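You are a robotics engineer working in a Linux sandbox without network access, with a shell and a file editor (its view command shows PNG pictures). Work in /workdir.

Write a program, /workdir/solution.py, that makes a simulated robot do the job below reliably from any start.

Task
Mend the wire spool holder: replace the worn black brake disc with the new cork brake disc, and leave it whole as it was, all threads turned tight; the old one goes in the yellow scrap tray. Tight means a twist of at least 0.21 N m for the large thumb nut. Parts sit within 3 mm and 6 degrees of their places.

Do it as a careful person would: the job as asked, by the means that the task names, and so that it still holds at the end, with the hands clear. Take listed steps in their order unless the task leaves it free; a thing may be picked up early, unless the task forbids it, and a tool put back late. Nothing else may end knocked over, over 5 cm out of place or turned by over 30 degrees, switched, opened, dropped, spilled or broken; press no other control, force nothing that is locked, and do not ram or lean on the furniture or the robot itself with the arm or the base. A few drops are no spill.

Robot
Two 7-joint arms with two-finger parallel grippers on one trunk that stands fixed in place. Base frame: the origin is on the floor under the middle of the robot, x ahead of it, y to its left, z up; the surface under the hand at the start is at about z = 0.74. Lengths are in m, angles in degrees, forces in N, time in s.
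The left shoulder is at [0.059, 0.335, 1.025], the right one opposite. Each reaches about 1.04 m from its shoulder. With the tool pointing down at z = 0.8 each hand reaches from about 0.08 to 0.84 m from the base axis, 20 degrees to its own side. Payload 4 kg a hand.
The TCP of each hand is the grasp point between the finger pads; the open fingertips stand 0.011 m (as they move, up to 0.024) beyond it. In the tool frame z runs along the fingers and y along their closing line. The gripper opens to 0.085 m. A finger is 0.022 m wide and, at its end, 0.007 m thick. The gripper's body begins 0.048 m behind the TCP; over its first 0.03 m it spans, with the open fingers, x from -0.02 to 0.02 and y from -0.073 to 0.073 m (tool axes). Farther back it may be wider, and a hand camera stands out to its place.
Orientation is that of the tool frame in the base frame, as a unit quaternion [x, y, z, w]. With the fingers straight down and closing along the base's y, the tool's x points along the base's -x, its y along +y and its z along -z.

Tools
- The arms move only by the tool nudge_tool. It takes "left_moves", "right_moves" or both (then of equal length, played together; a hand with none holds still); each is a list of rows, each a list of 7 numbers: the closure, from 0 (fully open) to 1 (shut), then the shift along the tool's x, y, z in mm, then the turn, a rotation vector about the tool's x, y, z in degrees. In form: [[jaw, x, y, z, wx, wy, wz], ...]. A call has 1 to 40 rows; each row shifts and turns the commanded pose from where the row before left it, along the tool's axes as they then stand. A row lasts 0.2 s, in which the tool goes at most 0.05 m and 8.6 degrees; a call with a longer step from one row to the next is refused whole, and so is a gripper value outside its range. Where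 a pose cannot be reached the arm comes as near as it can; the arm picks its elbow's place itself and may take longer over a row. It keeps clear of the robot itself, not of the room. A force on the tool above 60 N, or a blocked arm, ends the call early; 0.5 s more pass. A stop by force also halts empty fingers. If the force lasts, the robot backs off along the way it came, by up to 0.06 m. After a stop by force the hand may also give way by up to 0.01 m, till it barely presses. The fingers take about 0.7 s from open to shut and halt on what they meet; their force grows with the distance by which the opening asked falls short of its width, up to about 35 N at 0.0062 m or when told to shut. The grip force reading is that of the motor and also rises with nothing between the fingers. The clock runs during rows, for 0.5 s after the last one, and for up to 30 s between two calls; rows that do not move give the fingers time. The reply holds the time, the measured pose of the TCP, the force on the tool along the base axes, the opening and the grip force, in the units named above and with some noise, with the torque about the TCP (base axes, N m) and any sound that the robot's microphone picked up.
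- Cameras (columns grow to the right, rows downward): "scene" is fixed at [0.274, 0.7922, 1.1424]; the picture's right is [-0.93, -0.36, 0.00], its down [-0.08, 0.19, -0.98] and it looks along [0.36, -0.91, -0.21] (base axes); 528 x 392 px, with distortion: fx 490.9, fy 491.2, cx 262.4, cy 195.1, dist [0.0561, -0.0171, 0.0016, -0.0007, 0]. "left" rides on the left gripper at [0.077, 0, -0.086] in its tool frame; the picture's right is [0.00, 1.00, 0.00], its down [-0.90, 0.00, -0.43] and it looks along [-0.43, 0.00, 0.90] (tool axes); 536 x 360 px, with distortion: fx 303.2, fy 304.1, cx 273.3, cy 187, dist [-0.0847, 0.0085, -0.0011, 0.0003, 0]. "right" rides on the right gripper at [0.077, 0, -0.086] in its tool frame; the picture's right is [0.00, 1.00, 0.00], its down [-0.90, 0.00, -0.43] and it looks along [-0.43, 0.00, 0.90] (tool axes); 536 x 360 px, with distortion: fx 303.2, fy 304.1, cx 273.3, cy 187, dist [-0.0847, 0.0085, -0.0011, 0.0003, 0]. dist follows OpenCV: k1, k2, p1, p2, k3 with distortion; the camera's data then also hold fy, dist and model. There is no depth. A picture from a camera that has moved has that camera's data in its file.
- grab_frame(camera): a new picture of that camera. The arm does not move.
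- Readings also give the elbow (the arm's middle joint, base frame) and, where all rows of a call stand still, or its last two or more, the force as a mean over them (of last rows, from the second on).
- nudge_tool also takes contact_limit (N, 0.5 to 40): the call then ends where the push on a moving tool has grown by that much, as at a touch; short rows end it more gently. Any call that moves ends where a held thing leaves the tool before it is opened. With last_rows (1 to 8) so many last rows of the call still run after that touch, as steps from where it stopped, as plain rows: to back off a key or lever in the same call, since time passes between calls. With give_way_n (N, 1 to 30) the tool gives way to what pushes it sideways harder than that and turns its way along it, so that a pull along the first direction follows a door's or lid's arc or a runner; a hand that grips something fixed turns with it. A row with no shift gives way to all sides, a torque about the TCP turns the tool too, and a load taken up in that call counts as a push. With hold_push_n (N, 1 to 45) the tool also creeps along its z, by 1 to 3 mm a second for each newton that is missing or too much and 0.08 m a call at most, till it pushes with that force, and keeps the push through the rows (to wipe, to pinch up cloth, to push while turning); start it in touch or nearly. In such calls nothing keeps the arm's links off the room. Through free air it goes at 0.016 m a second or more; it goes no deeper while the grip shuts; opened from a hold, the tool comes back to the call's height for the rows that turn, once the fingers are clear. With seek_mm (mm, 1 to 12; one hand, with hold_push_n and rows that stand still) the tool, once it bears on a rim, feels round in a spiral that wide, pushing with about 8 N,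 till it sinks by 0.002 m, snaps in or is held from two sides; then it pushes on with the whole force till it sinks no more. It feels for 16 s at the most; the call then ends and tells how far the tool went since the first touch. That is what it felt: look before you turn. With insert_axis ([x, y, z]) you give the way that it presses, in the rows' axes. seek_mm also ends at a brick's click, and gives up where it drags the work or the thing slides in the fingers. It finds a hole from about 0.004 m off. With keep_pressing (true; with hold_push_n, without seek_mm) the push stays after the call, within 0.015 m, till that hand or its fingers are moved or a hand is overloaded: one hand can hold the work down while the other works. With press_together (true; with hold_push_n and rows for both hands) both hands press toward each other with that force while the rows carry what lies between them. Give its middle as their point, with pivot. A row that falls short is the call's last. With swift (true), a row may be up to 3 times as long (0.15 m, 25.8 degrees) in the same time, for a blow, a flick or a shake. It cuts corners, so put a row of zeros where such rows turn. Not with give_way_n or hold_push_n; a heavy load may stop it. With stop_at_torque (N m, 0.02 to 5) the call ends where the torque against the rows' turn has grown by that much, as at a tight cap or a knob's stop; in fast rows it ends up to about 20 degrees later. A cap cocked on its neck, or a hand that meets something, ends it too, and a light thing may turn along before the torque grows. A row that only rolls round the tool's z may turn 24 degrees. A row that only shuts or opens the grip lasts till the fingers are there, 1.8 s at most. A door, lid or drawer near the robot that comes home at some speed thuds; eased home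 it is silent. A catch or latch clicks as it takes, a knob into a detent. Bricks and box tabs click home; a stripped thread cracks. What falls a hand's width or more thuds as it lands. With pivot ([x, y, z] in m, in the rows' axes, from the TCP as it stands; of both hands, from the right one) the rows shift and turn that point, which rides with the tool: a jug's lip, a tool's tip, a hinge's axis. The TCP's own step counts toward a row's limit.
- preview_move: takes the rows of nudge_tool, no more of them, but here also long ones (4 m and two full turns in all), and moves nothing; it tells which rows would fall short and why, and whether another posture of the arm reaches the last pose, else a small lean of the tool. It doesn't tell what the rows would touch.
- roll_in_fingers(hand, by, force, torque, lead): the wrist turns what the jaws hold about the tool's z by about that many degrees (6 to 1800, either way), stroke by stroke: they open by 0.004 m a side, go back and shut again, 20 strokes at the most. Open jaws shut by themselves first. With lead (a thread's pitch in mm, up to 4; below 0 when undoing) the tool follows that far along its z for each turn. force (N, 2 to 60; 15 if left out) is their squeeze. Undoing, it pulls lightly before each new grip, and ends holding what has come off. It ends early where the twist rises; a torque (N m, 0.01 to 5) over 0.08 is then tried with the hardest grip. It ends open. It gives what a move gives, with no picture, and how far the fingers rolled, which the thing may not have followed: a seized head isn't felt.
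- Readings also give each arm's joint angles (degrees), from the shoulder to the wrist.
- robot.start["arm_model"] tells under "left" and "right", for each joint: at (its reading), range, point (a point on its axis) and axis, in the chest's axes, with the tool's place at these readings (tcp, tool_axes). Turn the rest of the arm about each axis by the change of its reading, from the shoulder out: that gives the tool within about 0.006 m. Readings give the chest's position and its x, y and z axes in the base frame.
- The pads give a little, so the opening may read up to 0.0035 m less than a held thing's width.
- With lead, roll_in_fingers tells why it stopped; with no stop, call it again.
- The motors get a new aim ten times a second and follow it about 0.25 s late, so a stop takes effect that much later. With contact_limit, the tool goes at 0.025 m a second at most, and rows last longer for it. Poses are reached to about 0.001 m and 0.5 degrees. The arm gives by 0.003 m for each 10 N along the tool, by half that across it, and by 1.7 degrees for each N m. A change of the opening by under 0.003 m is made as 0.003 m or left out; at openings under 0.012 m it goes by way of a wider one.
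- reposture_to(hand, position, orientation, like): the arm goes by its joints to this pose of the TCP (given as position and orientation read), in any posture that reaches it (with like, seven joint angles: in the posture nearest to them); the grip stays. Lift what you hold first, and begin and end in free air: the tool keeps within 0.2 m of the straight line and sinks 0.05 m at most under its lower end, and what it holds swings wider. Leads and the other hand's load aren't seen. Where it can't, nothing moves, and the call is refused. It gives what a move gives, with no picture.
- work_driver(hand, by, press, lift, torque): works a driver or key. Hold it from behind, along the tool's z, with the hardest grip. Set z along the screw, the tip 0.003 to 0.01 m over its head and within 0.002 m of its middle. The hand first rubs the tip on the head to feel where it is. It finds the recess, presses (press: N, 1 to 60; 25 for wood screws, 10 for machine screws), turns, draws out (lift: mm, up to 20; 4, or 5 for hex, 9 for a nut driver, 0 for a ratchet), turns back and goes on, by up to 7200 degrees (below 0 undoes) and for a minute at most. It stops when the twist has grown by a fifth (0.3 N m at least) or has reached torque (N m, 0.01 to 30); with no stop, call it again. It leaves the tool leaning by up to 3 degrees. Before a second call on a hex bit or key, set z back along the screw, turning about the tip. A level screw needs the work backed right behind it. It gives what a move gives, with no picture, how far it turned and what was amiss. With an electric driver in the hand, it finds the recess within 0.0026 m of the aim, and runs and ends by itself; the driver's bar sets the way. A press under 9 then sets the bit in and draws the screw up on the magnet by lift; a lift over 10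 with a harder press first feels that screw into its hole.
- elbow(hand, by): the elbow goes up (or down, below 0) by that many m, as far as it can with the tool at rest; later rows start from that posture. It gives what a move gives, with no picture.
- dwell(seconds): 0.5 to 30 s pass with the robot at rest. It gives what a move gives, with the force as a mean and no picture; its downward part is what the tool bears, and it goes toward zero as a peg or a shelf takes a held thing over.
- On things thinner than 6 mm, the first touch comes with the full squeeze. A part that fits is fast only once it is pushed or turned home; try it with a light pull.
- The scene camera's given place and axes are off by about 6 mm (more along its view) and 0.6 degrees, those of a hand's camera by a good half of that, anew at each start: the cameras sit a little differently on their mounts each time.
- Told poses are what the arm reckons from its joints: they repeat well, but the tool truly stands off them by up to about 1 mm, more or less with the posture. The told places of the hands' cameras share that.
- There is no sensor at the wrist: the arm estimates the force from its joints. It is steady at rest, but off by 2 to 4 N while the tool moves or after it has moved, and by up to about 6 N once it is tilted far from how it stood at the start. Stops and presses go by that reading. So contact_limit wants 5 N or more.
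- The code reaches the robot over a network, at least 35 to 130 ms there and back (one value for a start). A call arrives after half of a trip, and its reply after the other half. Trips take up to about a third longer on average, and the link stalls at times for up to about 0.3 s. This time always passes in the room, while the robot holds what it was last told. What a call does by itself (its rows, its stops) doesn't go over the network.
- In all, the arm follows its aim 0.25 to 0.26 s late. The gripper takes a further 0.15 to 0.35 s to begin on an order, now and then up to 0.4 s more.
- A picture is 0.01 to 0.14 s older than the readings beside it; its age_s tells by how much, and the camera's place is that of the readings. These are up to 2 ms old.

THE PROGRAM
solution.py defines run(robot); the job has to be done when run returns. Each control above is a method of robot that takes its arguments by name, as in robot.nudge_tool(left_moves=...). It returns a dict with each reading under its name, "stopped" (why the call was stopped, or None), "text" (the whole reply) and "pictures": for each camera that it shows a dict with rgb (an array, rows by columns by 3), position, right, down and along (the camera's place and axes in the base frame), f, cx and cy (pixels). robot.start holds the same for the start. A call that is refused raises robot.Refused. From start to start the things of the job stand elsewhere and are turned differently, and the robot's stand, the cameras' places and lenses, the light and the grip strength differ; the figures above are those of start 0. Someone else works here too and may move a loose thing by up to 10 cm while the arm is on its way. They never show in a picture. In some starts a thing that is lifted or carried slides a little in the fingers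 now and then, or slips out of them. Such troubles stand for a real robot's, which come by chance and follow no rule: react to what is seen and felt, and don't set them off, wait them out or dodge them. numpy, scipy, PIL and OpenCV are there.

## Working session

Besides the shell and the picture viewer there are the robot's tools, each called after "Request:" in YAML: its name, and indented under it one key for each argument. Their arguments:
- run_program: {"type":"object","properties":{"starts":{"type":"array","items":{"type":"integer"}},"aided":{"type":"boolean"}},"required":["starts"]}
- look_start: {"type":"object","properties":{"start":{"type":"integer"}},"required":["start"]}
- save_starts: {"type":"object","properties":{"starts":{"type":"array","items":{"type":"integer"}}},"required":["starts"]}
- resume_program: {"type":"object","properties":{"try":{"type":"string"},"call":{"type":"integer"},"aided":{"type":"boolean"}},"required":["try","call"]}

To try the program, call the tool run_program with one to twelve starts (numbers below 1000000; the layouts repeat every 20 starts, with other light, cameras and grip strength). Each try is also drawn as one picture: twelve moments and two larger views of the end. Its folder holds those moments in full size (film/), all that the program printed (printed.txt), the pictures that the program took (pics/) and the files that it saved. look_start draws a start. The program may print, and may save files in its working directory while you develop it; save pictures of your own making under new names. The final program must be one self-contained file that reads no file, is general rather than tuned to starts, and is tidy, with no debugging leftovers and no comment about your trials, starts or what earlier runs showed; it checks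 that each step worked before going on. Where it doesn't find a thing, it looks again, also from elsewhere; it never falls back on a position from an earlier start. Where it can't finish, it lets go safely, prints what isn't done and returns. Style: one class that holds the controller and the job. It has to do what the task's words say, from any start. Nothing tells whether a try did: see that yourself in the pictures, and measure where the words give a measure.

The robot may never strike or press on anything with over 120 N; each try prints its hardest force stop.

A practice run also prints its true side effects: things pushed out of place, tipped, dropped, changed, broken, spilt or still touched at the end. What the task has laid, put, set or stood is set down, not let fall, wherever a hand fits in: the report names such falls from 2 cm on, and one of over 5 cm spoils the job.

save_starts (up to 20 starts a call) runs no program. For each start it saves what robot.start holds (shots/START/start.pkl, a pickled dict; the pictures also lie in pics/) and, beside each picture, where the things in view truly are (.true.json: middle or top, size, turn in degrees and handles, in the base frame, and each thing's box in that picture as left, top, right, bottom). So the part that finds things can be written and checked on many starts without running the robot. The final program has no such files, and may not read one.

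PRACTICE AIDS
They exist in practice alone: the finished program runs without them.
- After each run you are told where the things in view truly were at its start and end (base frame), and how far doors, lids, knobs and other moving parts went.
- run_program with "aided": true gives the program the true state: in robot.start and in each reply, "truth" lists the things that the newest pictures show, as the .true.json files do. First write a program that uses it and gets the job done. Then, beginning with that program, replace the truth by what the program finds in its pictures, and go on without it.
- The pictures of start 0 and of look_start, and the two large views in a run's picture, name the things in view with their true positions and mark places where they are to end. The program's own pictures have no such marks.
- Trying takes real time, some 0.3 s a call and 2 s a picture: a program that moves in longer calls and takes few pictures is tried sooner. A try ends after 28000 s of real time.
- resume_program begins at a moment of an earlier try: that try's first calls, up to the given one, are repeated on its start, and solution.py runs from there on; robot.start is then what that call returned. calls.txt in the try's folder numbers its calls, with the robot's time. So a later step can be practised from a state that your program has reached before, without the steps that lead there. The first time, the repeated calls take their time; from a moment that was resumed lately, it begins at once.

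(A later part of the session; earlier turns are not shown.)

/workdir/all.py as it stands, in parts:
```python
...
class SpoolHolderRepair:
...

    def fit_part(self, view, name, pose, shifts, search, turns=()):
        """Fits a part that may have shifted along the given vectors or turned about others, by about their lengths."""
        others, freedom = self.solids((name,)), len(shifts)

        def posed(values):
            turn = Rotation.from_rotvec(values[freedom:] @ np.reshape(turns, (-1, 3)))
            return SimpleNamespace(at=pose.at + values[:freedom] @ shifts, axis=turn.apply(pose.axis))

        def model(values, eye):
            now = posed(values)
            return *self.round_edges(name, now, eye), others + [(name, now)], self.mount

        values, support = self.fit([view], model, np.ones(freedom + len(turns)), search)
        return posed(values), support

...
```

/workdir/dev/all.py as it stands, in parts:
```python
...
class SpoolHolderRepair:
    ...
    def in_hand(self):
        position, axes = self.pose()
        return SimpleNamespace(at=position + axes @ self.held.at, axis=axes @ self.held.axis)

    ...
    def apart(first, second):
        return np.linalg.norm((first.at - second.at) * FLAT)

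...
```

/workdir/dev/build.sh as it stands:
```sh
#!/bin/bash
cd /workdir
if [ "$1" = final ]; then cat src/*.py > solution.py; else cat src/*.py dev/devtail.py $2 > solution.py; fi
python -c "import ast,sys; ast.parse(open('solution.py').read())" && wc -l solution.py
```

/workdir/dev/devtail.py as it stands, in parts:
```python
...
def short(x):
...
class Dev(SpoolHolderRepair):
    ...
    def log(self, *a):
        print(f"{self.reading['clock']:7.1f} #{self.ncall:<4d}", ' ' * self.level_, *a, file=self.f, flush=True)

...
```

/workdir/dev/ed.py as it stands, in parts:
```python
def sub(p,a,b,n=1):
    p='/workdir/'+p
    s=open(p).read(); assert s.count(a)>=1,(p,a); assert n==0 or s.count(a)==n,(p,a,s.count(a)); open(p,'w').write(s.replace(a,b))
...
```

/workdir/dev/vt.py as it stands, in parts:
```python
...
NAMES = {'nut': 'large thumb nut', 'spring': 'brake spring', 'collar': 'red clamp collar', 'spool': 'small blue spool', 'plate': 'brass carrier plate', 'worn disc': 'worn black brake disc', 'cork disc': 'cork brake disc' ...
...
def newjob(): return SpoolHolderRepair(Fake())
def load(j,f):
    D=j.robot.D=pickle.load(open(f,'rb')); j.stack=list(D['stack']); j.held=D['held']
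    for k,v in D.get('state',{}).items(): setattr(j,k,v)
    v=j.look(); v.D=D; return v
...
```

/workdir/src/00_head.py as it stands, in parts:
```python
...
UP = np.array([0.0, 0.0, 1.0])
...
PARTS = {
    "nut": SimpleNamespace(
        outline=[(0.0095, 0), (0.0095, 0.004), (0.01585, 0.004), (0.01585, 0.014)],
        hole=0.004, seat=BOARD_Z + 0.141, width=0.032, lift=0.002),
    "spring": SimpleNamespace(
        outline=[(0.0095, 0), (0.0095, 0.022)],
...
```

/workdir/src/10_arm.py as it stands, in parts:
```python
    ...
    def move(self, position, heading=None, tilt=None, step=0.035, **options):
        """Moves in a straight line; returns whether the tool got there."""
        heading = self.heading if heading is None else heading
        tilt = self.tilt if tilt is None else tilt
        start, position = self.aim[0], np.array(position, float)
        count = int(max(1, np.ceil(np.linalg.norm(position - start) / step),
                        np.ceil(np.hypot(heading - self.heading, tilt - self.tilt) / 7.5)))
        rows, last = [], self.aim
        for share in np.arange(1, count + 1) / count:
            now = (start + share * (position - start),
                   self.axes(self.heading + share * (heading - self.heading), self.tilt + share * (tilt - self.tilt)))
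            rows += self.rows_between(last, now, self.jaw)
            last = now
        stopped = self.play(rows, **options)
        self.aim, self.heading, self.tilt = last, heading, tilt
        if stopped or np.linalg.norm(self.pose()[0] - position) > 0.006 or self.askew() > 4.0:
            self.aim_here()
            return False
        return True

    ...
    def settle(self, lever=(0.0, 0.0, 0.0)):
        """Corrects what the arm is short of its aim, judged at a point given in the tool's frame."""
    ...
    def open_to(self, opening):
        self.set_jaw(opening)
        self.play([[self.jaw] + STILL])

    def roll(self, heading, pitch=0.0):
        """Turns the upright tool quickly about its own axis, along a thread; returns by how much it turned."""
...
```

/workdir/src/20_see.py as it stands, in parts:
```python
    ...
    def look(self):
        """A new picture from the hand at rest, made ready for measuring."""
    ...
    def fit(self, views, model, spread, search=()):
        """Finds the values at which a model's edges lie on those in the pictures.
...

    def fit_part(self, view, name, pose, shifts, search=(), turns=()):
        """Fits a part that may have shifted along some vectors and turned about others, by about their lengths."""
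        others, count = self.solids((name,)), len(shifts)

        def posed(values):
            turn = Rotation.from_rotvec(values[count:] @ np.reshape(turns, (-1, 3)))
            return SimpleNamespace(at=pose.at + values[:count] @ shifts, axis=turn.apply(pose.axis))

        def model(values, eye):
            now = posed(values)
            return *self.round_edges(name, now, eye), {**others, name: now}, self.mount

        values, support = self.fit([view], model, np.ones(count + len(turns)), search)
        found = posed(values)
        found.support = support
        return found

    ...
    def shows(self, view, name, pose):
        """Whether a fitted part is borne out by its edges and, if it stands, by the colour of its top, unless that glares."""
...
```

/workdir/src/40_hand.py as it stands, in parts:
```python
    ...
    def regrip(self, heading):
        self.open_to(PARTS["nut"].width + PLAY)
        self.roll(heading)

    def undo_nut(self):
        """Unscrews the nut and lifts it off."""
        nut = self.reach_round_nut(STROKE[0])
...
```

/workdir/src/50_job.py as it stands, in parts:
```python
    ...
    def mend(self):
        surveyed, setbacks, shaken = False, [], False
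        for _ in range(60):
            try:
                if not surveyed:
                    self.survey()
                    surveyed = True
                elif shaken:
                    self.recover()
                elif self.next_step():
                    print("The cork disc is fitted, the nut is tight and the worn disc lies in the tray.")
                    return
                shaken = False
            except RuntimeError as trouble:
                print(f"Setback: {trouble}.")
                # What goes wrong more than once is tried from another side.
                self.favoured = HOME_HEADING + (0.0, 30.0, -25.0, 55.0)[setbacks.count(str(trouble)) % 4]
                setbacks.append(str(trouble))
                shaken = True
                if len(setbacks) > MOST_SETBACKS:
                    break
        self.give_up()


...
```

```bash
cd /workdir; cat dev/vt.py; cat dev/ed.py; cat dev/pm.py; grep -h "check_hold" runs/024_start*/log.txt | awk '{$1="";$2="";print}' | cut -c1-110 | sort | awk 'NR%4==0' | head -40; ls runs/024_start103/*.pkl | sed 's/.*\///' | tr '\n' ' '; cat runs/023_start103/pics/281_left.json
```

```text
"""offline vision harness"""
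import os
os.environ['OMP_NUM_THREADS']=os.environ['OPENBLAS_NUM_THREADS']='1'
import sys, pickle, glob, time, numpy as np, cv2
cv2.setNumThreads(1)
src=''.join(open('/workdir/src/'+f).read() for f in sorted(os.listdir('/workdir/src')) if f.endswith('.py'))
open('/workdir/dev/all.py','w').write(src)
exec(compile(src,'/workdir/dev/all.py','exec'))
np.set_printoptions(suppress=True, precision=2, linewidth=200)
NAMES = {'nut': 'large thumb nut', 'spring': 'brake spring', 'collar': 'red clamp collar', 'spool': 'small blue spool', 'plate': 'brass carrier plate', 'worn disc': 'worn black brake disc', 'cork disc': 'cork brake disc'}
class Fake:
    Refused=KeyError
    def __init__(s): s.start=pickle.load(open('/workdir/shots/0/start.pkl','rb'))
    def grab_frame(s,camera): return dict(s.D['rep'],pictures={'left':s.D['pic']},stopped=None)
    def dwell(s,seconds): return dict(s.D['rep'],stopped=None)
def newjob(): return SpoolHolderRepair(Fake())
def load(j,f):
    D=j.robot.D=pickle.load(open(f,'rb')); j.stack=list(D['stack']); j.held=D['held']
    for k,v in D.get('state',{}).items(): setattr(j,k,v)
    v=j.look(); v.D=D; return v
def truth_holder(D):
    t=D['truth']['spool holder foot']; return SimpleNamespace(at=np.array(t['centre'])*FLAT,yaw=t['yaw'])
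def draw(j,v,pts,solids,scale=3,crop=None):
    im=np.ascontiguousarray(v.lens['rgb'][...,::-1]).copy()
    c,_=cv2.findContours(v.clear,cv2.RETR_LIST,cv2.CHAIN_APPROX_NONE)
    im=cv2.resize(im,None,fx=scale,fy=scale,interpolation=cv2.INTER_CUBIC)
    cv2.polylines(im,[((k+.5)*scale).astype(np.int32) for k in c],True,(255,0,255),1)
    u=j.project(v,pts[j.visible(v,pts,solids)])
    for p in u: cv2.circle(im,tuple(int(x*16) for x in (p+.5)*scale-.5),16,(0,255,0),-1,cv2.LINE_AA,4)
    if crop:
        c=(u.mean(0)*scale).astype(int); im=cv2.getRectSubPix(im,(crop,crop),(float(c[0]),float(c[1])))
    return im
def sub(p,a,b,n=1):
    p='/workdir/'+p
    s=open(p).read(); assert s.count(a)>=1,(p,a); assert n==0 or s.count(a)==n,(p,a,s.count(a)); open(p,'w').write(s.replace(a,b))
def between(p,a,b,new):
    p='/workdir/'+p
    s=open(p).read(); i=s.index(a); k=s.index(b,i) if b else len(s); open(p,'w').write(s[:i]+new+s[k:])
import sys, pickle, numpy as np, cv2, os
out, cols, scale = sys.argv[1], int(sys.argv[2]), float(sys.argv[3])
ims=[]
for f in sys.argv[4:]:
    im=np.ascontiguousarray(pickle.load(open(f,'rb'))['pic']['rgb'][...,::-1])
    im=cv2.resize(im,(int(536*scale),int(360*scale)),interpolation=cv2.INTER_AREA if scale<1 else cv2.INTER_CUBIC)
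    cv2.putText(im,os.path.basename(f)[:-4],(4,14),0,.45,(255,255,255),1); ims.append(im)
while len(ims)%cols: ims.append(ims[0]*0)
cv2.imwrite(out,np.vstack([np.hstack(ims[i:i+cols]) for i in range(0,len(ims),cols)]))
  < check_hold [ 0. -0.0008 -0.003 ] ERR [ 0.7 1.2 -1.1] tilt 1 cpu 0.1
  < check_hold [ 0.0001 -0.0002 0. ] ERR [-0.6 0.7 -0.1] tilt 0 cpu 0.1
  < check_hold [ 0.0002 -0.0003 0. ] ERR [ 0.2 0.3 -0.5] tilt 0 cpu 0.1
  < check_hold [ 0.0002 0. -0.0023] ERR [ 0.6 0.5 -0.1] tilt 1 cpu 0.1
  < check_hold [ 0.0003 -0.0004 0. ] ERR [0.7 0.8 0.3] tilt 0 cpu 0.1
  < check_hold [ 0.0005 -0.0002 0. ] ERR [ 0.7 -0.3 0.2] tilt 0 cpu 0.1
  < check_hold [ 0.0005 -0.0005 0. ] ERR [-0.4 -0.4 -0. ] tilt 0 cpu 0.0
  < check_hold [ 0.0006 -0.0005 0. ] ERR [1. 1.2 0.3] tilt 0 cpu 0.1
  < check_hold [ 0.0011 0.0015 -0.0043] ERR [1.4 1. 1.4] tilt 2 cpu 0.1
  < check_hold [ 0.0015 -0.0001 0. ] ERR [0.5 0.1 1.1] tilt 1 cpu 0.1
  < check_hold [-0. 0.0002 0. ] ERR [-0.5 1. -0.1] tilt 0 cpu 0.1
  < check_hold [-0.0001 -0.0001 0. ] ERR [-0.6 1.3 -0.3] tilt 0 cpu 0.1
  < check_hold [-0.0001 -0.0004 0. ] ERR [-0.2 1. 0.8] tilt 0 cpu 0.1
  < check_hold [-0.0001 0.0001 0. ] ERR [ 0.4 1.2 -0.4] tilt 0 cpu 0.0
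  < check_hold [-0.0001 0.0002 0. ] ERR [1.3 0.8 0. ] tilt 0 cpu 0.1
  < check_hold [-0.0002 -0.001 0. ] ERR [-0.8 -0.3 1.2] tilt 0 cpu 0.1
  < check_hold [-0.0002 0.0002 0. ] ERR [-1. 1.3 -0.1] tilt 0 cpu 0.1
  < check_hold [-0.0003 -0.0012 0. ] ERR [-0.3 -1.7 -0. ] tilt 1 cpu 0.1
  < check_hold [-0.0003 0.0003 0. ] ERR [-0.9 0.2 -0.6] tilt 1 cpu 0.1
  < check_hold [-0.0004 -0.0001 0. ] ERR [-0.6 1.4 0.2] tilt 0 cpu 0.1
  < check_hold [-0.0004 -0.0019 0. ] ERR [-0.4 -0.9 0.1] tilt 1 cpu 0.1
  < check_hold [-0.0005 -0.0005 0. ] ERR [-1.1 1.3 0.3] tilt 0 cpu 0.1
  < check_hold [-0.0005 0.0001 0. ] ERR [-1.3 0.9 -0. ] tilt 0 cpu 0.1
  < check_hold [-0.0006 -0.0003 0. ] ERR [-0.9 1.1 0.4] tilt 0 cpu 0.1
  < check_hold [-0.0007 -0.0001 0. ] ERR [-1. 1. 0.2] tilt 0 cpu 0.1
  < check_hold [-0.0007 0.0001 0. ] ERR [-1.2 1.2 -0.3] tilt 0 cpu 0.1
  < check_hold [-0.0008 0.0001 0. ] ERR [-0.9 -0.1 0.4] tilt 0 cpu 0.1
  < check_hold [-0.001 -0.0001 0. ] ERR [-1. 0.5 -0.1] tilt 0 cpu 0.1
  < check_hold [-0.0012 -0.0002 0. ] ERR [-1. 1.1 -0.1] tilt 0 cpu 0.0
  < check_hold [-0.0015 0.0003 0. ] ERR [-0.4 0.8 1.3] tilt 1 cpu 0.1
  < check_hold [0.0001 0. 0. ] ERR [ 0.3 -0.2 -0.7] tilt 20 cpu 0.1
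  < check_hold [0.0002 0.0001 0. ] ERR [-0.7 -0.8 0.3] tilt 0 cpu 0.1
  < check_hold [0.0003 0. 0. ] ERR [0.7 0.7 0.3] tilt 0 cpu 0.0
  < check_hold [0.0005 0.0005 0. ] ERR [ 1.2 0.7 -0.3] tilt 0 cpu 0.1
  < check_hold [0.0007 0.0004 0. ] ERR [ 1.1 0.4 -1.2] tilt 0 cpu 0.1
  < check_hold [0.001 0.0008 0. ] ERR [ 1.3 -0.4 1.3] tilt 1 cpu 0.1
p001_survey.pkl p002_survey.pkl p003_survey.pkl p004_survey.pkl p005_survey.pkl p006_survey.pkl p007_look_at_holder.pkl p008_recover.pkl p009_set_down.pkl p010_set_down.pkl p011_look_at_holder.pkl p012_look_at_holder.pkl p013_lift_off.pkl p014_set_down.pkl p015_set_down.pkl p016_look_at_holder.pkl p017_lift_off.pkl p018_set_down.pkl p019_set_down.pkl p020_look_at_holder.pkl p021_lift_off.pkl p022_set_down.pkl p023_set_down.pkl p024_look_at_holder.pkl p025_lift_off.pkl p026_set_down.pkl p027_set_down.pkl p028_look_at_holder.pkl p029_lift_off.pkl p030_scrap.pkl p031_set_down.pkl p032_set_down.pkl p033_take.pkl p034_take.pkl p035_take.pkl p036_lower_onto_spindle.pkl p037_lower_onto_spindle.pkl p038_look_at_holder.pkl p039_take.pkl p040_take.pkl p041_take.pkl p042_lower_onto_spindle.pkl p043_look_at_holder.pkl p044_take.pkl p045_take.pkl p046_take.pkl p047_lower_onto_spindle.pkl p048_look_at_holder.pkl p049_take.pkl p050_take.pkl p051_take.pkl p052_lower_onto_spindle.pkl p053_look_at_holder.pkl p054_take.pkl p055_take.pkl p056_take.pkl p057_lower_onto_spindle.pkl p058_look_at_holder.pkl p059_take.pkl p060_take.pkl p061_take.pkl p062_lower_onto_spindle.pkl p063_look_at_holder.pkl p064_look_at_holder.pkl p065_search.pkl {"position": [0.5454, 0.1009, 1.064], "right": [-1.0, 0.0017, -0.0017], "down": [0.0023, 0.8731, -0.4875], "along": [0.0006, -0.4875, -0.8731], "f": 303.2, "cx": 273.3, "cy": 187.0, "fy": 304.1, "dist": [-0.0847, 0.0085, -0.0011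, 0.0003, 0], "model": "radial", "age_s": 0.082}
```

```bash
cd /workdir; cat > dev/r1.py <<'E'
exec(open('/workdir/dev/vt.py').read())
import json
from PIL import Image
j=newjob(); v=load(j,'runs/024_start103/p042_lower_onto_spindle.pkl')
D=j.robot.D
def use(n):
    d=json.load(open(f'runs/023_start103/pics/{n}_left.json'))
    old=D['pic']; A0=np.column_stack([old['right'],old['down'],old['along']]); A1=np.column_stack([d['right'],d['down'],d['along']])
    p0=np.array(D['rep']['left_position']); R0=Rotation.from_quat(D['rep']['left_orientation']).as_matrix()
    T=A1@A0.T
    rep=dict(D['rep'],left_position=np.array(d['position'])+T@(p0-old['position']),left_orientation=Rotation.from_matrix(T@R0).as_quat())
    d['rgb']=np.array(Image.open(f'runs/023_start103/pics/{n}_left.png').convert('RGB'))
    j.robot.D=dict(D,pic=d,rep=rep); j.held=D['held']; return j.look()
for n in (None,281,323):
    vv=use(n) if n else v
    before=j.in_hand(); closing=j.pose()[1][:,1]
    shifts = np.array([0.004 * np.cross(closing, UP), 0.004 * UP, 0.001 * closing])
    pose=j.fit_part(vv,'plate',before,shifts,(2.,3.))
    print(n,(pose.at-before.at)*1000,pose.support,j.shows(vv,'plate',pose))
E
python dev/r1.py; grep -h "check_hold" runs/024_start*/log.txt | python -c "
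import sys,re,numpy as np
R=[]
for l in sys.stdin:
    m=re.findall(r'\[([^\]]*)\]',l)
    if len(m)==2: R.append([float(x) for x in (m[0]+' '+m[1]).split()])
    else: print(l)
R=np.array(R); print(len(R)); R[:,:3]*=1000
print(R[np.abs(R[:,2])>0].round(1))"
```

```text
None [-0.76  0.13 -0.59] 0.9456521739130435 True
281 [-0.67 -0.77 -5.31] 0.9175257731958762 True
323 [-0.65 -1.12 -1.14] 0.9468085106382979 True
  338.3 #199     < check_hold None ERR [0.1 2.3 0.6] tilt 27 cpu 0.1

  517.0 #343     < check_hold None ERR [-0.8  3.6  7.4] tilt 2 cpu 0.0

145
[[-0.5  0.4 -2.  -0.9 -0.3 -0.4]
 [-0.9 -0.2 -2.1 -0.8 -0.1 -0.1]
 [ 0.2  0.  -2.3  0.6  0.5 -0.1]
 [-0.3 -0.  -2.3 -0.5 -0.3 -0.5]
 [-0.2 -0.7 -2.2 -1.   0.5 -1.3]
 [ 0.4  0.  -2.5  1.1 -0.7 -0.3]
 [ 0.  -0.8 -3.   0.7  1.2 -1.1]
 [ 1.1  1.5 -4.3  1.4  1.   1.4]
 [ 0.2  2.4  7.5 -0.1  3.6  7.2]
 [ 0.2 -1.  -6.3 -0.6  3.   1.4]]
```

```bash
cd /workdir; grep -n "check_hold None\|check_hold.*0.0075\|check_hold.*-0.0063" runs/024_start*/log.txt; f=$(grep -l "check_hold.*0.0075" runs/024_start*/log.txt); grep -B22 -A16 "check_hold.*0.0075" $f | cut -c1-220
```

```text
runs/024_start46/log.txt:289:  338.3 #199     < check_hold None ERR [0.1 2.3 0.6] tilt 27 cpu 0.1
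runs/024_start58/log.txt:487:  509.5 #335     < check_hold [0.0002 0.0024 0.0075] ERR [-0.1  3.6  7.2] tilt 0 cpu 0.0
runs/024_start58/log.txt:495:  517.0 #343     < check_hold None ERR [-0.8  3.6  7.4] tilt 2 cpu 0.0
runs/024_start58/log.txt:499:  522.8 #347     < check_hold [ 0.0002 -0.001  -0.0063] ERR [-0.6  3.   1.4] tilt 1 cpu 0.0
  491.3 #318     > take spring -90 55
  491.3 #318      > travel [0.4631 0.2295 0.8288] -90 55
  493.2 #319       . nudge_tool 1 [0.5381, 0.1029, 0.9189] F [-0.2, 2.0, -1.3] w 0.0309 J [-18, 44, -23, 98, -51, 54, 128] 
  494.9 #320       . nudge_tool 5 [0.4628, 0.2292, 0.9191] F [0.4, 1.7, -2.5] w 0.0309 J [-34, 40, -20, 108, -46, 63, 139] 
  496.0 #321       . nudge_tool 3 [0.4634, 0.2294, 0.8288] F [-1.5, 2.4, -0.9] w 0.0309 J [-34, 52, -20, 109, -46, 54, 148] 
  497.1 #323      LOOK 52 h -90 t 55
  497.1 #323      < find_part spring <at=[0.4637 0.2186 0.763 ] axis=[0. 0. 1.] support=0.8431> ERR [0.7 1.6 0. ] tilt 0 cpu 0.1
  498.2 #325      LOOK 53 h -90 t 55
  498.2 #325      < find_part spring <at=[0.4637 0.2186 0.763 ] axis=[0. 0. 1.] support=0.8529> ERR [0.7 1.6 0. ] tilt 0 cpu 0.1
  499.1 #326      . nudge_tool 1 [0.4644, 0.2296, 0.8289] F [-1.6, 2.2, -0.9] w 0.0309 J [-34, 52, -20, 109, -46, 54, 148] 
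  501.8 #327      . nudge_tool 11 contact_limit=7.0 [0.4636, 0.229, 0.7768] F [0.0, 2.7, -1.7] w 0.0309 J [-34, 59, -19, 108, -48, 50, 154] 
  502.9 #329      LOOK 54 h -90 t 55
  502.9 #329      < find_part spring <at=[0.4632 0.2188 0.763 ] axis=[0. 0. 1.] support=0.7426> ERR [0.2 1.8 0. ] tilt 0 cpu 0.1
  504.4 #330      . nudge_tool 1 [0.4637, 0.2292, 0.777] F [0.1, 2.6, -1.7] w 0.0197 J [-34, 59, -19, 108, -48, 50, 154] 
  504.4 #330     < take True  cpu 0.4
  504.4 #330    < heading_for -90  cpu 0.1
  504.4 #330    > lower_onto_spindle -90 0.871
  504.4 #330     > travel [0.5388 0.1038 0.955 ] -90 55
  506.1 #331      . nudge_tool 5 [0.4639, 0.2291, 0.9471] F [-0.1, 2.2, -2.4] w 0.0197 J [-34, 36, -20, 107, -45, 66, 136] 
  507.8 #332      . nudge_tool 5 [0.5392, 0.1031, 0.9465] F [-1.4, 3.5, -0.9] w 0.0197 J [-18, 42, -24, 97, -50, 56, 124] 
  508.5 #333      . nudge_tool 1 [0.5392, 0.1036, 0.9547] F [-0.2, 2.3, -3.1] w 0.0197 J [-18, 41, -24, 97, -50, 57, 123] 
  509.5 #335     LOOK 55 h -90 t 55
  509.5 #335     < check_hold [0.0002 0.0024 0.0075] ERR [-0.1  3.6  7.2] tilt 0 cpu 0.0
  510.4 #336     . nudge_tool 1 [0.5383, 0.1009, 0.933] F [-0.5, 1.4, -0.8] w 0.0197 J [-18, 43, -23, 98, -51, 55, 126] 
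  511.3 #337     . nudge_tool 2 [0.5391, 0.1013, 0.9318] F [-1.2, 2.4, -0.4] w 0.0197 J [-18, 43, -23, 98, -51, 55, 126] 
  512.3 #338     . nudge_tool 2 [0.5391, 0.1016, 0.9328] F [-1.4, 1.9, -0.6] w 0.0197 J [-18, 43, -23, 98, -51, 55, 126] 
  513.2 #339     . nudge_tool 2 [0.538, 0.1013, 0.9328] F [-0.7, 1.8, -1.3] w 0.0197 J [-18, 43, -23, 98, -51, 55, 126] 
  514.2 #340     . nudge_tool 2 [0.5382, 0.1013, 0.9328] F [-1.3, 1.9, -1.4] w 0.0197 J [-18, 43, -23, 98, -51, 55, 126] 
  516.0 #341     . nudge_tool 11 contact_limit=7.0 [0.5384, 0.1015, 0.9119] F [-0.8, 2.5, -1.0] w 0.019 J [-18, 45, -23, 99, -52, 53, 128] stopped in row 6 (left hand): the force on the tool changed by as much as was ask
  517.0 #343     LOOK 56 h -90 t 55
  517.0 #343     < check_hold None ERR [-0.8  3.6  7.4] tilt 2 cpu 0.0
  520.7 #344     . nudge_tool 5 seek_mm=3.0 [0.5385, 0.1031, 0.8961] F [-1.1, 0.7, -0.1] w 0.019 J [-18, 47, -24, 99, -52, 52, 131] stopped in row 5 (left hand): it sank and bears again, or is held from two sides; the co
  521.7 #345     . nudge_tool 4 contact_limit=7.0 [0.5385, 0.103, 0.8961] F [-0.6, 1.8, 0.5] w 0.019 J [-18, 47, -24, 99, -52, 52, 131] stopped in row 3 (left hand): the force on the tool changed by as much as was asked;
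  522.8 #347     LOOK 57 h -90 t 56
  522.8 #347     < check_hold [ 0.0002 -0.001  -0.0063] ERR [-0.6  3.   1.4] tilt 1 cpu 0.0
  524.2 #348    . nudge_tool 1 [0.5385, 0.1031, 0.896] F [-0.5, 1.7, -0.2] w 0.0313 J [-18, 48, -24, 99, -52, 52, 131] 
  527.0 #349    . nudge_tool 11 contact_limit=12.0 [0.5387, 0.1037, 0.9493] F [-0.3, 2.7, -0.9] w 0.0313 J [-19, 42, -24, 97, -51, 57, 124] 
  527.0 #349    > look_at_holder 55
  527.0 #349     < heading_for -90  cpu 0.0
```

```bash
cd /workdir; cat > dev/r2.py <<'E'
exec(open('/workdir/dev/vt.py').read())
from multiprocessing import Pool
def one(f):
    j=newjob(); D=pickle.load(open(f,'rb'))
    if not D['held']: return None
    v=load(j,f); name=j.held.name
    t=D['truth'].get(NAMES[name])
    if not t: return None
    before=j.in_hand(); closing=j.pose()[1][:,1]
    shifts = np.array([0.004 * np.cross(closing, UP), 0.004 * UP, 0.001 * closing])
    a=j.fit_part(v,name,before,shifts,(2.,3.)); b=j.fit_part(v,name,before,shifts)
    tr=np.array(t['centre'])
    return f[5:],name,(before.at-tr)*1000,(a.at-tr)*1000,a.support,j.shows(v,name,a),(b.at-tr)*1000,b.support
fs=[f for f in sorted(glob.glob('runs/0[12][348]_*/p*.pkl')) if any(k in f for k in ('lift_off','lower_onto','set_down'))]
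with Pool(8) as p: R=[r for r in p.map(one,fs) if r]
print(len(R))
for r in R:
    if np.linalg.norm(r[3]-r[6])>1 or not r[5] or np.linalg.norm(r[3])>3.2: print(*r[:4],round(r[4],2),r[5],r[6],round(r[7],2))
import collections
for n in PARTS:
    s=[r[4] for r in R if r[1]==n]
    if s: print(n,len(s),np.percentile(s,[0,5,50]))
E
nproc; python dev/r2.py
```

```text
2
354
018_start27/p071_lower_onto_spindle.pkl nut [-1.39  1.11  0.29] [-0.17 -1.39 -0.39] 1.0 True [-0.64 -0.25  0.86] 0.42
018_start33/p048_lower_onto_spindle.pkl spool [0.41 0.66 1.99] [-0.02  1.86 -0.01] 0.75 True [0.04 1.87 3.53] 0.41
018_start35/p008_lift_off.pkl nut [1.  0.4 3.1] [ 1.34  1.22 -0.1 ] 0.94 True [0.01 1.38 4.36] 0.17
018_start35/p025_set_down.pkl plate [-0.33  3.17 -0.21] [ 0.21  2.97 -1.22] 0.89 True [ 0.21  2.97 -1.22] 0.89
024_start103/p057_lower_onto_spindle.pkl spring [0.84 1.29 0.4 ] [ 0.03  0.13 -1.55] 0.68 True [-0.28  0.56  0.04] 0.9
024_start40/p012_lift_off.pkl spring [0.01 1.86 0.6 ] [-1.04  0.66 -0.23] 0.86 True [-0.02  2.19  0.15] 0.46
024_start46/p030_set_down.pkl worn disc [0.09 2.31 0.55] [0.15 1.76 0.85] 0.88 False [0.15 1.76 0.85] 0.88
024_start58/p045_lower_onto_spindle.pkl spool [ 0.24 -0.47  5.69] [1.37 1.04 1.44] 0.47 True [ 1.42 -0.49  3.75] 0.32
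024_start58/p055_lower_onto_spindle.pkl spring [-0.25  1.2  -0.3 ] [-0.05  3.63  7.21] 0.52 True [ 1.04  1.03 -0.85] 0.81
024_start58/p056_lower_onto_spindle.pkl spring [-0.78  3.63  7.41] [-1.07  2.08  0.6 ] 0.44 False [-0.65  3.49  7.64] 0.51
024_start58/p057_lower_onto_spindle.pkl spring [-0.78  3.97  7.69] [-0.58  2.98  1.43] 0.52 True [-0.68  3.9   8.6 ] 0.51
nut 55 [0.85 0.88 0.94]
spring 60 [0.44 0.67 0.89]
collar 60 [0.63 0.66 0.73]
spool 60 [0.47 0.74 0.86]
plate 58 [0.76 0.81 0.91]
worn disc 39 [0.76 0.8  0.86]
cork disc 22 [0.88 0.88 0.93]
```

```bash
cd /workdir; cat dev/twist2.py; python - <<'E'
import sys; sys.path.insert(0,'/workdir/dev')
from ed import *
sub('src/10_arm.py','''        start, position = self.aim[0], np.array(position, float)
        count''','''        start, position = self.aim[0], np.array(position, float)
        if np.linalg.norm(self.pose()[0] - start) > 0.0015:
            start = self.pose()[0]
        count''')
sub('src/10_arm.py','rows, last = [], self.aim\n','rows, last = [], (start, self.aim[1])\n')
sub('src/40_hand.py','''        self.roll(heading)

''','''        self.roll(heading)
        self.settle()

''')
sub('src/20_see.py','''        values, support = self.fit([view], model, np.ones(count + len(turns)), search)
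''','''        values, support = max((self.fit([view], model, np.ones(count + len(turns)), each) for each in ((), search)),
                              key=lambda fit: fit[1])
''')
sub('src/20_see.py','def fit_part(self, view, name, pose, shifts, search=(), turns=()):','def fit_part(self, view, name, pose, shifts, search, turns=()):')
E
grep -n "LOOK\|> put_on\|> start_nut\|> take_off" runs/024_start40/log.txt | sed -n 24,50p
```

```text
def run(robot):
    j = Dev(robot); j.aim_here()
    j.call('grab_frame', camera='left')
    t = j.truth['large thumb nut']
    def yaw():
        j.call('grab_frame', camera='left'); return j.truth['large thumb nut']['yaw']
    def head(): return j.heading_of(j.pose()[1][:, 0])
    c = np.array(t['centre']) + [0.0003, 0.0012, 0]
    j.set_jaw(0.044)
    j.move([c[0], c[1], 0.97], 0., 0.); j.raise_elbow()
    p = j.grasp_at('nut', SimpleNamespace(at=c, axis=UP), 0., 0.)
    j.creep_to(p[2]); j.settle()
    print('open', head(), yaw(), j.reading['left_wrist_torque'])
    for tq in (0.35, 0.42, 0.42, 0.5, 0.5, 0.6, 0.7, 0.42):
        r = j.call("roll_in_fingers", hand="left", by=180, lead=1.25, force=15, torque=tq)
        print(tq, r['clock'], 'h %.0f' % head(), 'nut', yaw(), r['left_position'][2], r['stopped'], [(k, r[k]) for k in r if k not in robot.start and k not in ('truth', 'pictures', 'stopped', 'text') and 'mean' not in k])
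    print(r['text'][-500:])
204:  265.1 #141     LOOK 21 h -90 t 55
209:  273.0 #146     LOOK 22 h -90 t 55
211:  273.0 #146   > take_off
217:  277.9 #150     LOOK 23 h -90 t 55
231:  298.4 #160     LOOK 24 h -90 t 55
239:  303.4 #164     LOOK 25 h -90 t 55
244:  310.4 #169     LOOK 26 h -90 t 55
246:  310.4 #169   > take_off
253:  317.4 #174     LOOK 27 h -90 t 55
267:  338.9 #184     LOOK 28 h -90 t 55
274:  344.5 #189    LOOK 29 h -120 t 35
280:  347.6 #193     LOOK 30 h -120 t 35
285:  354.9 #198     LOOK 31 h -120 t 35
287:  354.9 #198   > put_on cork disc
294:  361.4 #203      LOOK 32 h -80 t 55
296:  362.9 #205      LOOK 33 h -80 t 55
304:  371.5 #213      LOOK 34 h -80 t 55
314:  379.6 #219     LOOK 35 h -90 t 55
325:  397.5 #227     LOOK 36 h -90 t 55
330:  397.5 #227   > put_on plate
337:  403.4 #232      LOOK 37 h -80 t 55
339:  404.7 #234      LOOK 38 h -80 t 55
344:  410.3 #239      LOOK 39 h -80 t 55
354:  419.6 #245     LOOK 40 h -90 t 55
367:  439.2 #255     LOOK 41 h -90 t 55
372:  439.2 #255   > put_on spool
378:  444.9 #259      LOOK 42 h -90 t 55
```

```bash
cd /workdir; cat > dev/drop.py <<'E'


MOST_SETBACKS = 40
SEED = 1
CHANCE = 0.6


class Drop(Dev):
    def __init__(self, robot):
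        super().__init__(robot)
        self.rng = np.random.default_rng(SEED + int(1e4 * abs(robot.start['left_position'][0])))
        self.dropped = set()

    def move(self, position, heading=None, tilt=None, **kw):
        if self.held and np.linalg.norm((np.array(position) - self.aim[0])[:2]) > 0.05 and self.aim[0][2] > 0.88 and 'recover' not in self.where and 'rearrange' not in self.where:
            key = (self.held.name, 'lower_onto_spindle' in self.where or 'start_nut' in self.where)
            if key not in self.dropped:
                self.dropped.add(key)
                if self.rng.random() < CHANCE:
                    u = self.rng.random() ** 1.5
                    u = 1 - u if key[1] else u
                    h = self.heading if heading is None else heading; t = self.tilt if tilt is None else tilt
                    super().move(self.aim[0] + u * (np.array(position) - self.aim[0]), self.heading + u * (h - self.heading), self.tilt + u * (t - self.tilt))
                    self.log('DROP', key, 'from spindle %.3f' % self.apart(self.in_hand(), self.holder))
                    print('DROP', key, 'from spindle %.3f' % self.apart(self.in_hand(), self.holder), 'call', self.ncall)
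                    self.open_to(PARTS[key[0]].width + 0.004)
                    self.open_to(0.0)
        return super().move(position, heading, tilt, **kw)

    def find_fallen(self, name):
        try:
            return super().find_fallen(name)
        finally:
            t = self.truth.get(NAMES[name], {})
            print('   ', name, 'truly', t.get('centre'), 'tilt', t.get('tilt'), 'found', 'on spindle' if name in self.stack else short(self.loose.get(name)), name in self.fallen)


def run(robot):
    job = Drop(robot)
    try:
        job.mend()
    except Exception:
        job.log(traceback.format_exc()); raise
    print('clock', job.reading['clock'], 'looks', job.n, 'calls', job.ncall)
E
sed -i 's/for _ in range(60):/for _ in range(120):/' src/50_job.py; dev/build.sh dev dev/drop.py
```

```text
1534 solution.py
```

Request:
run_program:
  starts: [41,42,45,47]
  aided: true

```text
start 41: the program ran to its end; ended at 3386 s after 1986 calls; force stops 7, the hardest at 74 N; side effects: spool carrier was dropped, not set down; spool nut was dropped, not set down; small spool was dropped, not set down; picture: runs/025_start41/film.png
truly, at the start (base frame, m): spool holder foot middle [0.502, 0.09, 0.831], turned -115.0 degrees; cork brake disc middle [0.455, 0.331, 0.756], turned -7.0 degrees; brass carrier plate middle [0.502, 0.09, 0.8], turned -115.0 degrees; small blue spool middle [0.502, 0.09, 0.831], turned -115.0 degrees; red clamp collar middle [0.502, 0.09, 0.864], turned -115.0 degrees; brake spring middle [0.502, 0.09, 0.882], turned -115.0 degrees; large thumb nut middle [0.502, 0.09, 0.9], turned -115.0 degrees; worn black brake disc middle [0.502, 0.09, 0.792], turned -115.0 degrees; scrap tray top [0.506, -0.11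, 0.756], turned -92.0 degrees; yellow scrap tray middle [0.506, -0.11, 0.764], turned -92.0 degrees; spool holder board middle [0.513, 0.08, 0.746], turned -92.0 degrees
truly, at the end (base frame, m): spool holder foot middle [0.461, 0.1, 0.831], turned -144.0 degrees; cork brake disc middle [0.462, 0.1, 0.792], turned -26.0 degrees; brass carrier plate middle [0.461, 0.1, 0.8], turned -161.0 degrees; small blue spool middle [0.462, 0.099, 0.831], turned 178.0 degrees; red clamp collar middle [0.617, 0.228, 0.766], turned 78.0 degrees; brake spring middle [0.534, 0.293, 0.761], turned -150.0 degrees; large thumb nut middle [0.603, 0.253, 0.759], turned 156.0 degrees; worn black brake disc middle [0.506, -0.108, 0.76], turned -135.0 degrees; scrap tray top [0.506, -0.11, 0.756], turned -92.0 degrees; spool holder board middle [0.513, 0.08, 0.746], turned -92.0 degrees; yellow scrap tray middle [0.506, -0.11, 0.764], turned -92.0 degrees; spool holder leaflet middle [0.834, 0.067, 0.873], turned -83.0 degrees
longer where it was.
    spring truly [0.627, 0.164, 0.761] tilt 90 found <at=[0.5225 0.0132 0.7815] axis=[-0.4296 -0.903  -0.0006] support=0.8132> False
Setback: the spring is no longer where it was.
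    spring truly [0.627, 0.164, 0.761] tilt 90 found <at=[0.5224 0.0133 0.7815] axis=[-0.4345 -0.9007 -0.0011] support=0.7802> False
Setback: the spring is no longer where it was.
    spring truly [0.627, 0.164, 0.761] tilt 90 found <at=[0.5223 0.0133 0.7815] axis=[-0.4379 -0.899  -0.0013] support=0.7692> False
Setback: the spring is no longer where it was.
    spring truly [0.627, 0.164, 0.761] tilt 90 found <at=[0.5223 0.0134 0.7815] axis=[-0.4424 -0.8968  0.0001] support=0.7692> False
Setback: the hand does not fit round the spring.
Setback: the spring does not go onto the spindle.
Setback: the spring does not go onto the spindle.
Setback: the spring does not go onto the spindle.
Setback: the spring does not go onto the spindle.
Setback: the spring has slid in the fingers.
Setback: the spring does not sit on the spindle.
    spring truly [0.601, 0.04, 0.761] tilt 90 found <at=[0.5223 0.0135 0.7815] axis=[-0.4403 -0.8978 -0.001 ] support=0.7609> False
Setback: the spring does not go onto the spindle.
Setback: the spring has slid in the fingers.
Setback: the spring has slid in the fingers.
Setback: the spring has slid in the fingers.
Setback: the spring is no longer where it was.
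    spring truly [0.393, -0.167, 0.761] tilt 90 found <at=[ 0.3913 -0.1656  0.763 ] axis=[0. 0. 1.] support=0.6796> False
Setback: the spring does not go onto the spindle.
Setback: the spring does not go onto the spindle.
Setback: the spring does not go onto the spindle.
Setback: the spring does not go onto the spindle.
Setback: the spring does not go onto the spindle.
Setback: the arm did not get where it was sent.
Setback: the arm did not get where it was sent.
Setback: the arm did not get where it was sent.
Setback: the arm did not get where it was sent.
Setback: the arm did not get where it was sent.
Setback: the arm did not get where it was sent.
Setback: the arm did not get where it was sent.
Setback: the arm did not get where it was sent.
Setback: the arm did not get where it was sent.
Setback: the arm did not get where it was sent.
Setback: the arm did not get where it was sent.
Setback: the arm did not get where it was sent.
Not done: the spring is not back on the spindle; the nut is not back on the spindle; the nut has not been tightened.
clock 3386.1 looks 365 calls 1986

start 42: the program ran to its end; ended at 1275 s after 797 calls; force stops 0; side effects: none; picture: runs/025_start42/film.png
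truly, at the start (base frame, m): spool holder foot middle [0.551, 0.077, 0.831], turned -116.0 degrees; cork brake disc middle [0.489, 0.253, 0.756], turned -27.0 degrees; brass carrier plate middle [0.551, 0.077, 0.8], turned -116.0 degrees; small blue spool middle [0.551, 0.077, 0.831], turned -116.0 degrees; red clamp collar middle [0.551, 0.077, 0.864], turned -116.0 degrees; brake spring middle [0.551, 0.077, 0.882], turned -116.0 degrees; large thumb nut middle [0.551, 0.077, 0.9], turned -116.0 degrees; worn black brake disc middle [0.551, 0.077, 0.792], turned -116.0 degrees; scrap tray top [0.595, -0.122, 0.756], turned -88.0 degrees; spool holder board middle [0.588, 0.068, 0.746], turned -88.0 degrees
truly, at the end (base frame, m): spool holder foot middle [0.551, 0.077, 0.831], turned -116.0 degrees; cork brake disc middle [0.508, 0.163, 0.769], turned -5.0 degrees; brass carrier plate middle [0.582, 0.385, 0.756], turned -116.0 degrees; small blue spool middle [0.688, 0.023, 0.778], turned -114.0 degrees; red clamp collar middle [0.654, 0.192, 0.759], turned -116.0 degrees; brake spring middle [0.488, 0.366, 0.761], turned -119.0 degrees; large thumb nut middle [0.607, 0.294, 0.759], turned -121.0 degrees; worn black brake disc middle [0.595, -0.122, 0.76], turned -124.0 degrees; scrap tray top [0.596, -0.124, 0.756], turned -88.0 degrees; spool holder board middle [0.588, 0.068, 0.746], turned -88.0 degrees
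8 ] axis=[0. 0. 1.] support=0.9474> False
DROP ('cork disc', True) from spindle 0.082 call 267
Setback: the cork disc slipped out of the fingers.
    cork disc truly [0.508, 0.163, 0.769] tilt 34 found <at=[0.5076 0.1647 0.7645] axis=[-0.4742  0.2179  0.853 ] support=0.8468> False
Setback: the hand does not fit round the cork disc.
Setback: the hand does not fit round the cork disc.
Setback: the hand does not fit round the cork disc.
Setback: the hand does not fit round the cork disc.
Setback: the hand does not fit round the cork disc.
Setback: the hand does not fit round the cork disc.
Setback: the hand does not fit round the cork disc.
Setback: the hand does not fit round the cork disc.
Setback: the hand does not fit round the cork disc.
Setback: the hand does not fit round the cork disc.
Setback: the hand does not fit round the cork disc.
Setback: the hand does not fit round the cork disc.
Setback: the hand does not fit round the cork disc.
Setback: the hand does not fit round the cork disc.
Setback: the hand does not fit round the cork disc.
Setback: the hand does not fit round the cork disc.
Setback: the hand does not fit round the cork disc.
Setback: the hand does not fit round the cork disc.
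Setback: the hand does not fit round the cork disc.
Setback: the hand does not fit round the cork disc.
Setback: the hand does not fit round the cork disc.
Setback: the hand does not fit round the cork disc.
Setback: the hand does not fit round the cork disc.
Setback: the hand does not fit round the cork disc.
Setback: the hand does not fit round the cork disc.
Setback: the hand does not fit round the cork disc.
Setback: the hand does not fit round the cork disc.
Setback: the hand does not fit round the cork disc.
Setback: the hand does not fit round the cork disc.
Setback: the hand does not fit round the cork disc.
Setback: the hand does not fit round the cork disc.
Setback: the hand does not fit round the cork disc.
Setback: the hand does not fit round the cork disc.
Setback: the hand does not fit round the cork disc.
Setback: the hand does not fit round the cork disc.
Setback: the hand does not fit round the cork disc.
Setback: the hand does not fit round the cork disc.
Not done: the plate is not back on the spindle; the spool is not back on the spindle; the collar is not back on the spindle; the spring is not back on the spindle; the nut is not back on the spindle; the cork disc is not fitted; the nut has not been tightened.
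clock 1274.6 looks 119 calls 797

start 45: the program ran to its end; ended at 1293 s after 855 calls; force stops 0; side effects: none; picture: runs/025_start45/film.png
truly, at the start (base frame, m): spool holder foot middle [0.464, 0.103, 0.831], turned -78.0 degrees; cork brake disc middle [0.479, 0.3, 0.756], turned 73.0 degrees; brass carrier plate middle [0.464, 0.103, 0.8], turned -78.0 degrees; small blue spool middle [0.464, 0.103, 0.831], turned -78.0 degrees; red clamp collar middle [0.464, 0.103, 0.864], turned -78.0 degrees; brake spring middle [0.464, 0.103, 0.882], turned -78.0 degrees; large thumb nut middle [0.464, 0.103, 0.9], turned -78.0 degrees; worn black brake disc middle [0.464, 0.103, 0.792], turned -78.0 degrees; scrap tray top [0.446, -0.078, 0.756], turned -95.0 degrees; yellow scrap tray middle [0.446, -0.078, 0.764], turned -95.0 degrees; spool holder board middle [0.461, 0.112, 0.746], turned -95.0 degrees
truly, at the end (base frame, m): spool holder foot middle [0.464, 0.103, 0.831], turned -78.0 degrees; cork brake disc middle [0.469, 0.212, 0.761], turned 58.0 degrees; brass carrier plate middle [0.424, 0.203, 0.756], turned -77.0 degrees; small blue spool middle [0.488, 0.383, 0.779], turned -177.0 degrees; red clamp collar middle [0.809, -0.134, 0.747], turned 6.0 degrees; brake spring middle [0.422, 0.246, 0.763], turned -69.0 degrees; large thumb nut middle [0.582, 0.169, 0.759], turned 159.0 degrees; worn black brake disc middle [0.446, -0.079, 0.76], turned -85.0 degrees; scrap tray top [0.445, -0.081, 0.756], turned -95.0 degrees; spool holder board middle [0.461, 0.112, 0.746], turned -95.0 degrees; yellow scrap tray middle [0.445, -0.081, 0.764], turned -95.0 degrees; spool holder leaflet middle [0.825, 0.168, 0.873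], turned -98.0 degrees
 0.066, 0.785] tilt 22 found <at=[0.4612 0.0672 0.7839] axis=[-0.0369 -0.3392  0.94  ] support=0.8727> False
DROP ('cork disc', True) from spindle 0.106 call 377
Setback: the cork disc slipped out of the fingers.
    cork disc truly [0.469, 0.212, 0.761] tilt 12 found <at=[0.47   0.2142 0.756 ] axis=[0. 0. 1.] support=0.9773> False
Setback: the hand does not fit round the cork disc.
Setback: the hand does not fit round the cork disc.
Setback: the hand does not fit round the cork disc.
Setback: the hand does not fit round the cork disc.
Setback: the hand does not fit round the cork disc.
Setback: the hand does not fit round the cork disc.
Setback: the hand does not fit round the cork disc.
Setback: the hand does not fit round the cork disc.
Setback: the hand does not fit round the cork disc.
Setback: the hand does not fit round the cork disc.
Setback: the hand does not fit round the cork disc.
Setback: the hand does not fit round the cork disc.
Setback: the hand does not fit round the cork disc.
Setback: the hand does not fit round the cork disc.
Setback: the hand does not fit round the cork disc.
Setback: the hand does not fit round the cork disc.
Setback: the hand does not fit round the cork disc.
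Setback: the hand does not fit round the cork disc.
Setback: the hand does not fit round the cork disc.
Setback: the hand does not fit round the cork disc.
Setback: the hand does not fit round the cork disc.
Setback: the hand does not fit round the cork disc.
Setback: the hand does not fit round the cork disc.
Setback: the hand does not fit round the cork disc.
Setback: the hand does not fit round the cork disc.
Setback: the hand does not fit round the cork disc.
Setback: the hand does not fit round the cork disc.
Setback: the hand does not fit round the cork disc.
Setback: the hand does not fit round the cork disc.
Setback: the hand does not fit round the cork disc.
Setback: the hand does not fit round the cork disc.
Setback: the hand does not fit round the cork disc.
Setback: the hand does not fit round the cork disc.
Setback: the hand does not fit round the cork disc.
Setback: the hand does not fit round the cork disc.
Setback: the hand does not fit round the cork disc.
Not done: the plate is not back on the spindle; the spool is not back on the spindle; the collar is not back on the spindle; the spring is not back on the spindle; the nut is not back on the spindle; the cork disc is not fitted; the nut has not been tightened.
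clock 1292.9 looks 135 calls 855

start 47: the program ran to its end; ended at 3388 s after 2041 calls; force stops 0; side effects: small spool on the floor; picture: runs/025_start47/film.png
truly, at the start (base frame, m): spool holder foot middle [0.683, 0.238, 0.831], turned -76.0 degrees; cork brake disc middle [0.53, 0.283, 0.756], turned 51.0 degrees; brass carrier plate middle [0.683, 0.238, 0.8], turned -76.0 degrees; small blue spool middle [0.683, 0.238, 0.831], turned -76.0 degrees; red clamp collar middle [0.683, 0.238, 0.864], turned -76.0 degrees; brake spring middle [0.683, 0.238, 0.882], turned -76.0 degrees; large thumb nut middle [0.683, 0.238, 0.9], turned -76.0 degrees; worn black brake disc middle [0.683, 0.238, 0.792], turned -76.0 degrees; scrap tray top [0.633, 0.015, 0.756], turned -87.0 degrees; yellow scrap tray middle [0.633, 0.015, 0.764], turned -87.0 degrees
truly, at the end (base frame, m): spool holder foot middle [0.683, 0.238, 0.831], turned -76.0 degrees; cork brake disc middle [0.53, 0.283, 0.756], turned 51.0 degrees; brass carrier plate middle [0.683, 0.238, 0.8], turned -76.0 degrees; small blue spool middle [0.384, -0.278, 0.027], turned 90.0 degrees; red clamp collar middle [0.583, 0.361, 0.759], turned -82.0 degrees; brake spring middle [0.61, 0.392, 0.761], turned 44.0 degrees; large thumb nut middle [0.574, 0.21, 0.759], turned 164.0 degrees; worn black brake disc middle [0.683, 0.238, 0.792], turned -76.0 degrees; scrap tray top [0.633, 0.015, 0.756], turned -87.0 degrees; yellow scrap tray middle [0.633, 0.015, 0.764], turned -87.0 degrees; spool holder board middle [0.621, 0.205, 0.746], turned -87.0 degrees; spool holder leaflet middle [0.976, 0.119, 0.873], turned -97.0 degrees

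    spool truly [0.384, -0.278, 0.027] tilt 90 found <at=[0.6032 0.1858 0.778 ] axis=[0. 0. 1.]> True
Setback: the spool is not in sight.
    spool truly [0.384, -0.278, 0.027] tilt 90 found <at=[0.6032 0.1858 0.778 ] axis=[0. 0. 1.]> True
Setback: the spool is not in sight.
    spool truly [0.384, -0.278, 0.027] tilt 90 found <at=[0.6032 0.1858 0.778 ] axis=[0. 0. 1.]> True
Setback: the spool is not in sight.
    spool truly [0.384, -0.278, 0.027] tilt 90 found <at=[0.6032 0.1858 0.778 ] axis=[0. 0. 1.]> True
Setback: the spool is not in sight.
    spool truly [0.384, -0.278, 0.027] tilt 90 found <at=[0.6032 0.1858 0.778 ] axis=[0. 0. 1.]> True
Setback: the spool is not in sight.
    spool truly [0.384, -0.278, 0.027] tilt 90 found <at=[0.6032 0.1858 0.778 ] axis=[0. 0. 1.]> True
Setback: the spool is not in sight.
    spool truly [0.384, -0.278, 0.027] tilt 90 found <at=[0.6032 0.1858 0.778 ] axis=[0. 0. 1.]> True
Setback: the spool is not in sight.
    spool truly [0.384, -0.278, 0.027] tilt 90 found <at=[0.6032 0.1858 0.778 ] axis=[0. 0. 1.]> True
Setback: the spool is not in sight.
    spool truly [0.384, -0.278, 0.027] tilt 90 found <at=[0.6032 0.1858 0.778 ] axis=[0. 0. 1.]> True
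Setback: the spool is not in sight.
    spool truly [0.384, -0.278, 0.027] tilt 90 found <at=[0.6032 0.1858 0.778 ] axis=[0. 0. 1.]> True
Setback: the spool is not in sight.
    spool truly [0.384, -0.278, 0.027] tilt 90 found <at=[0.6032 0.1858 0.778 ] axis=[0. 0. 1.]> True
Setback: the spool is not in sight.
    spool truly [0.384, -0.278, 0.027] tilt 90 found <at=[0.6032 0.1858 0.778 ] axis=[0. 0. 1.]> True
Setback: the spool is not in sight.
    spool truly [0.384, -0.278, 0.027] tilt 90 found <at=[0.6032 0.1858 0.778 ] axis=[0. 0. 1.]> True
Setback: the spool is not in sight.
    spool truly [0.384, -0.278, 0.027] tilt 90 found <at=[0.6032 0.1858 0.778 ] axis=[0. 0. 1.]> True
Setback: the spool is not in sight.
    spool truly [0.384, -0.278, 0.027] tilt 90 found <at=[0.6032 0.1858 0.778 ] axis=[0. 0. 1.]> True
Setback: the spool is not in sight.
    spool truly [0.384, -0.278, 0.027] tilt 90 found <at=[0.6032 0.1858 0.778 ] axis=[0. 0. 1.]> True
Setback: the spool is not in sight.
Not done: the spool is not back on the spindle; the collar is not back on the spindle; the spring is not back on the spindle; the nut is not back on the spindle; the cork disc is not fitted; the worn disc is not in the tray; the nut has not been tightened.
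clock 3388.2 looks 518 calls 2041
```

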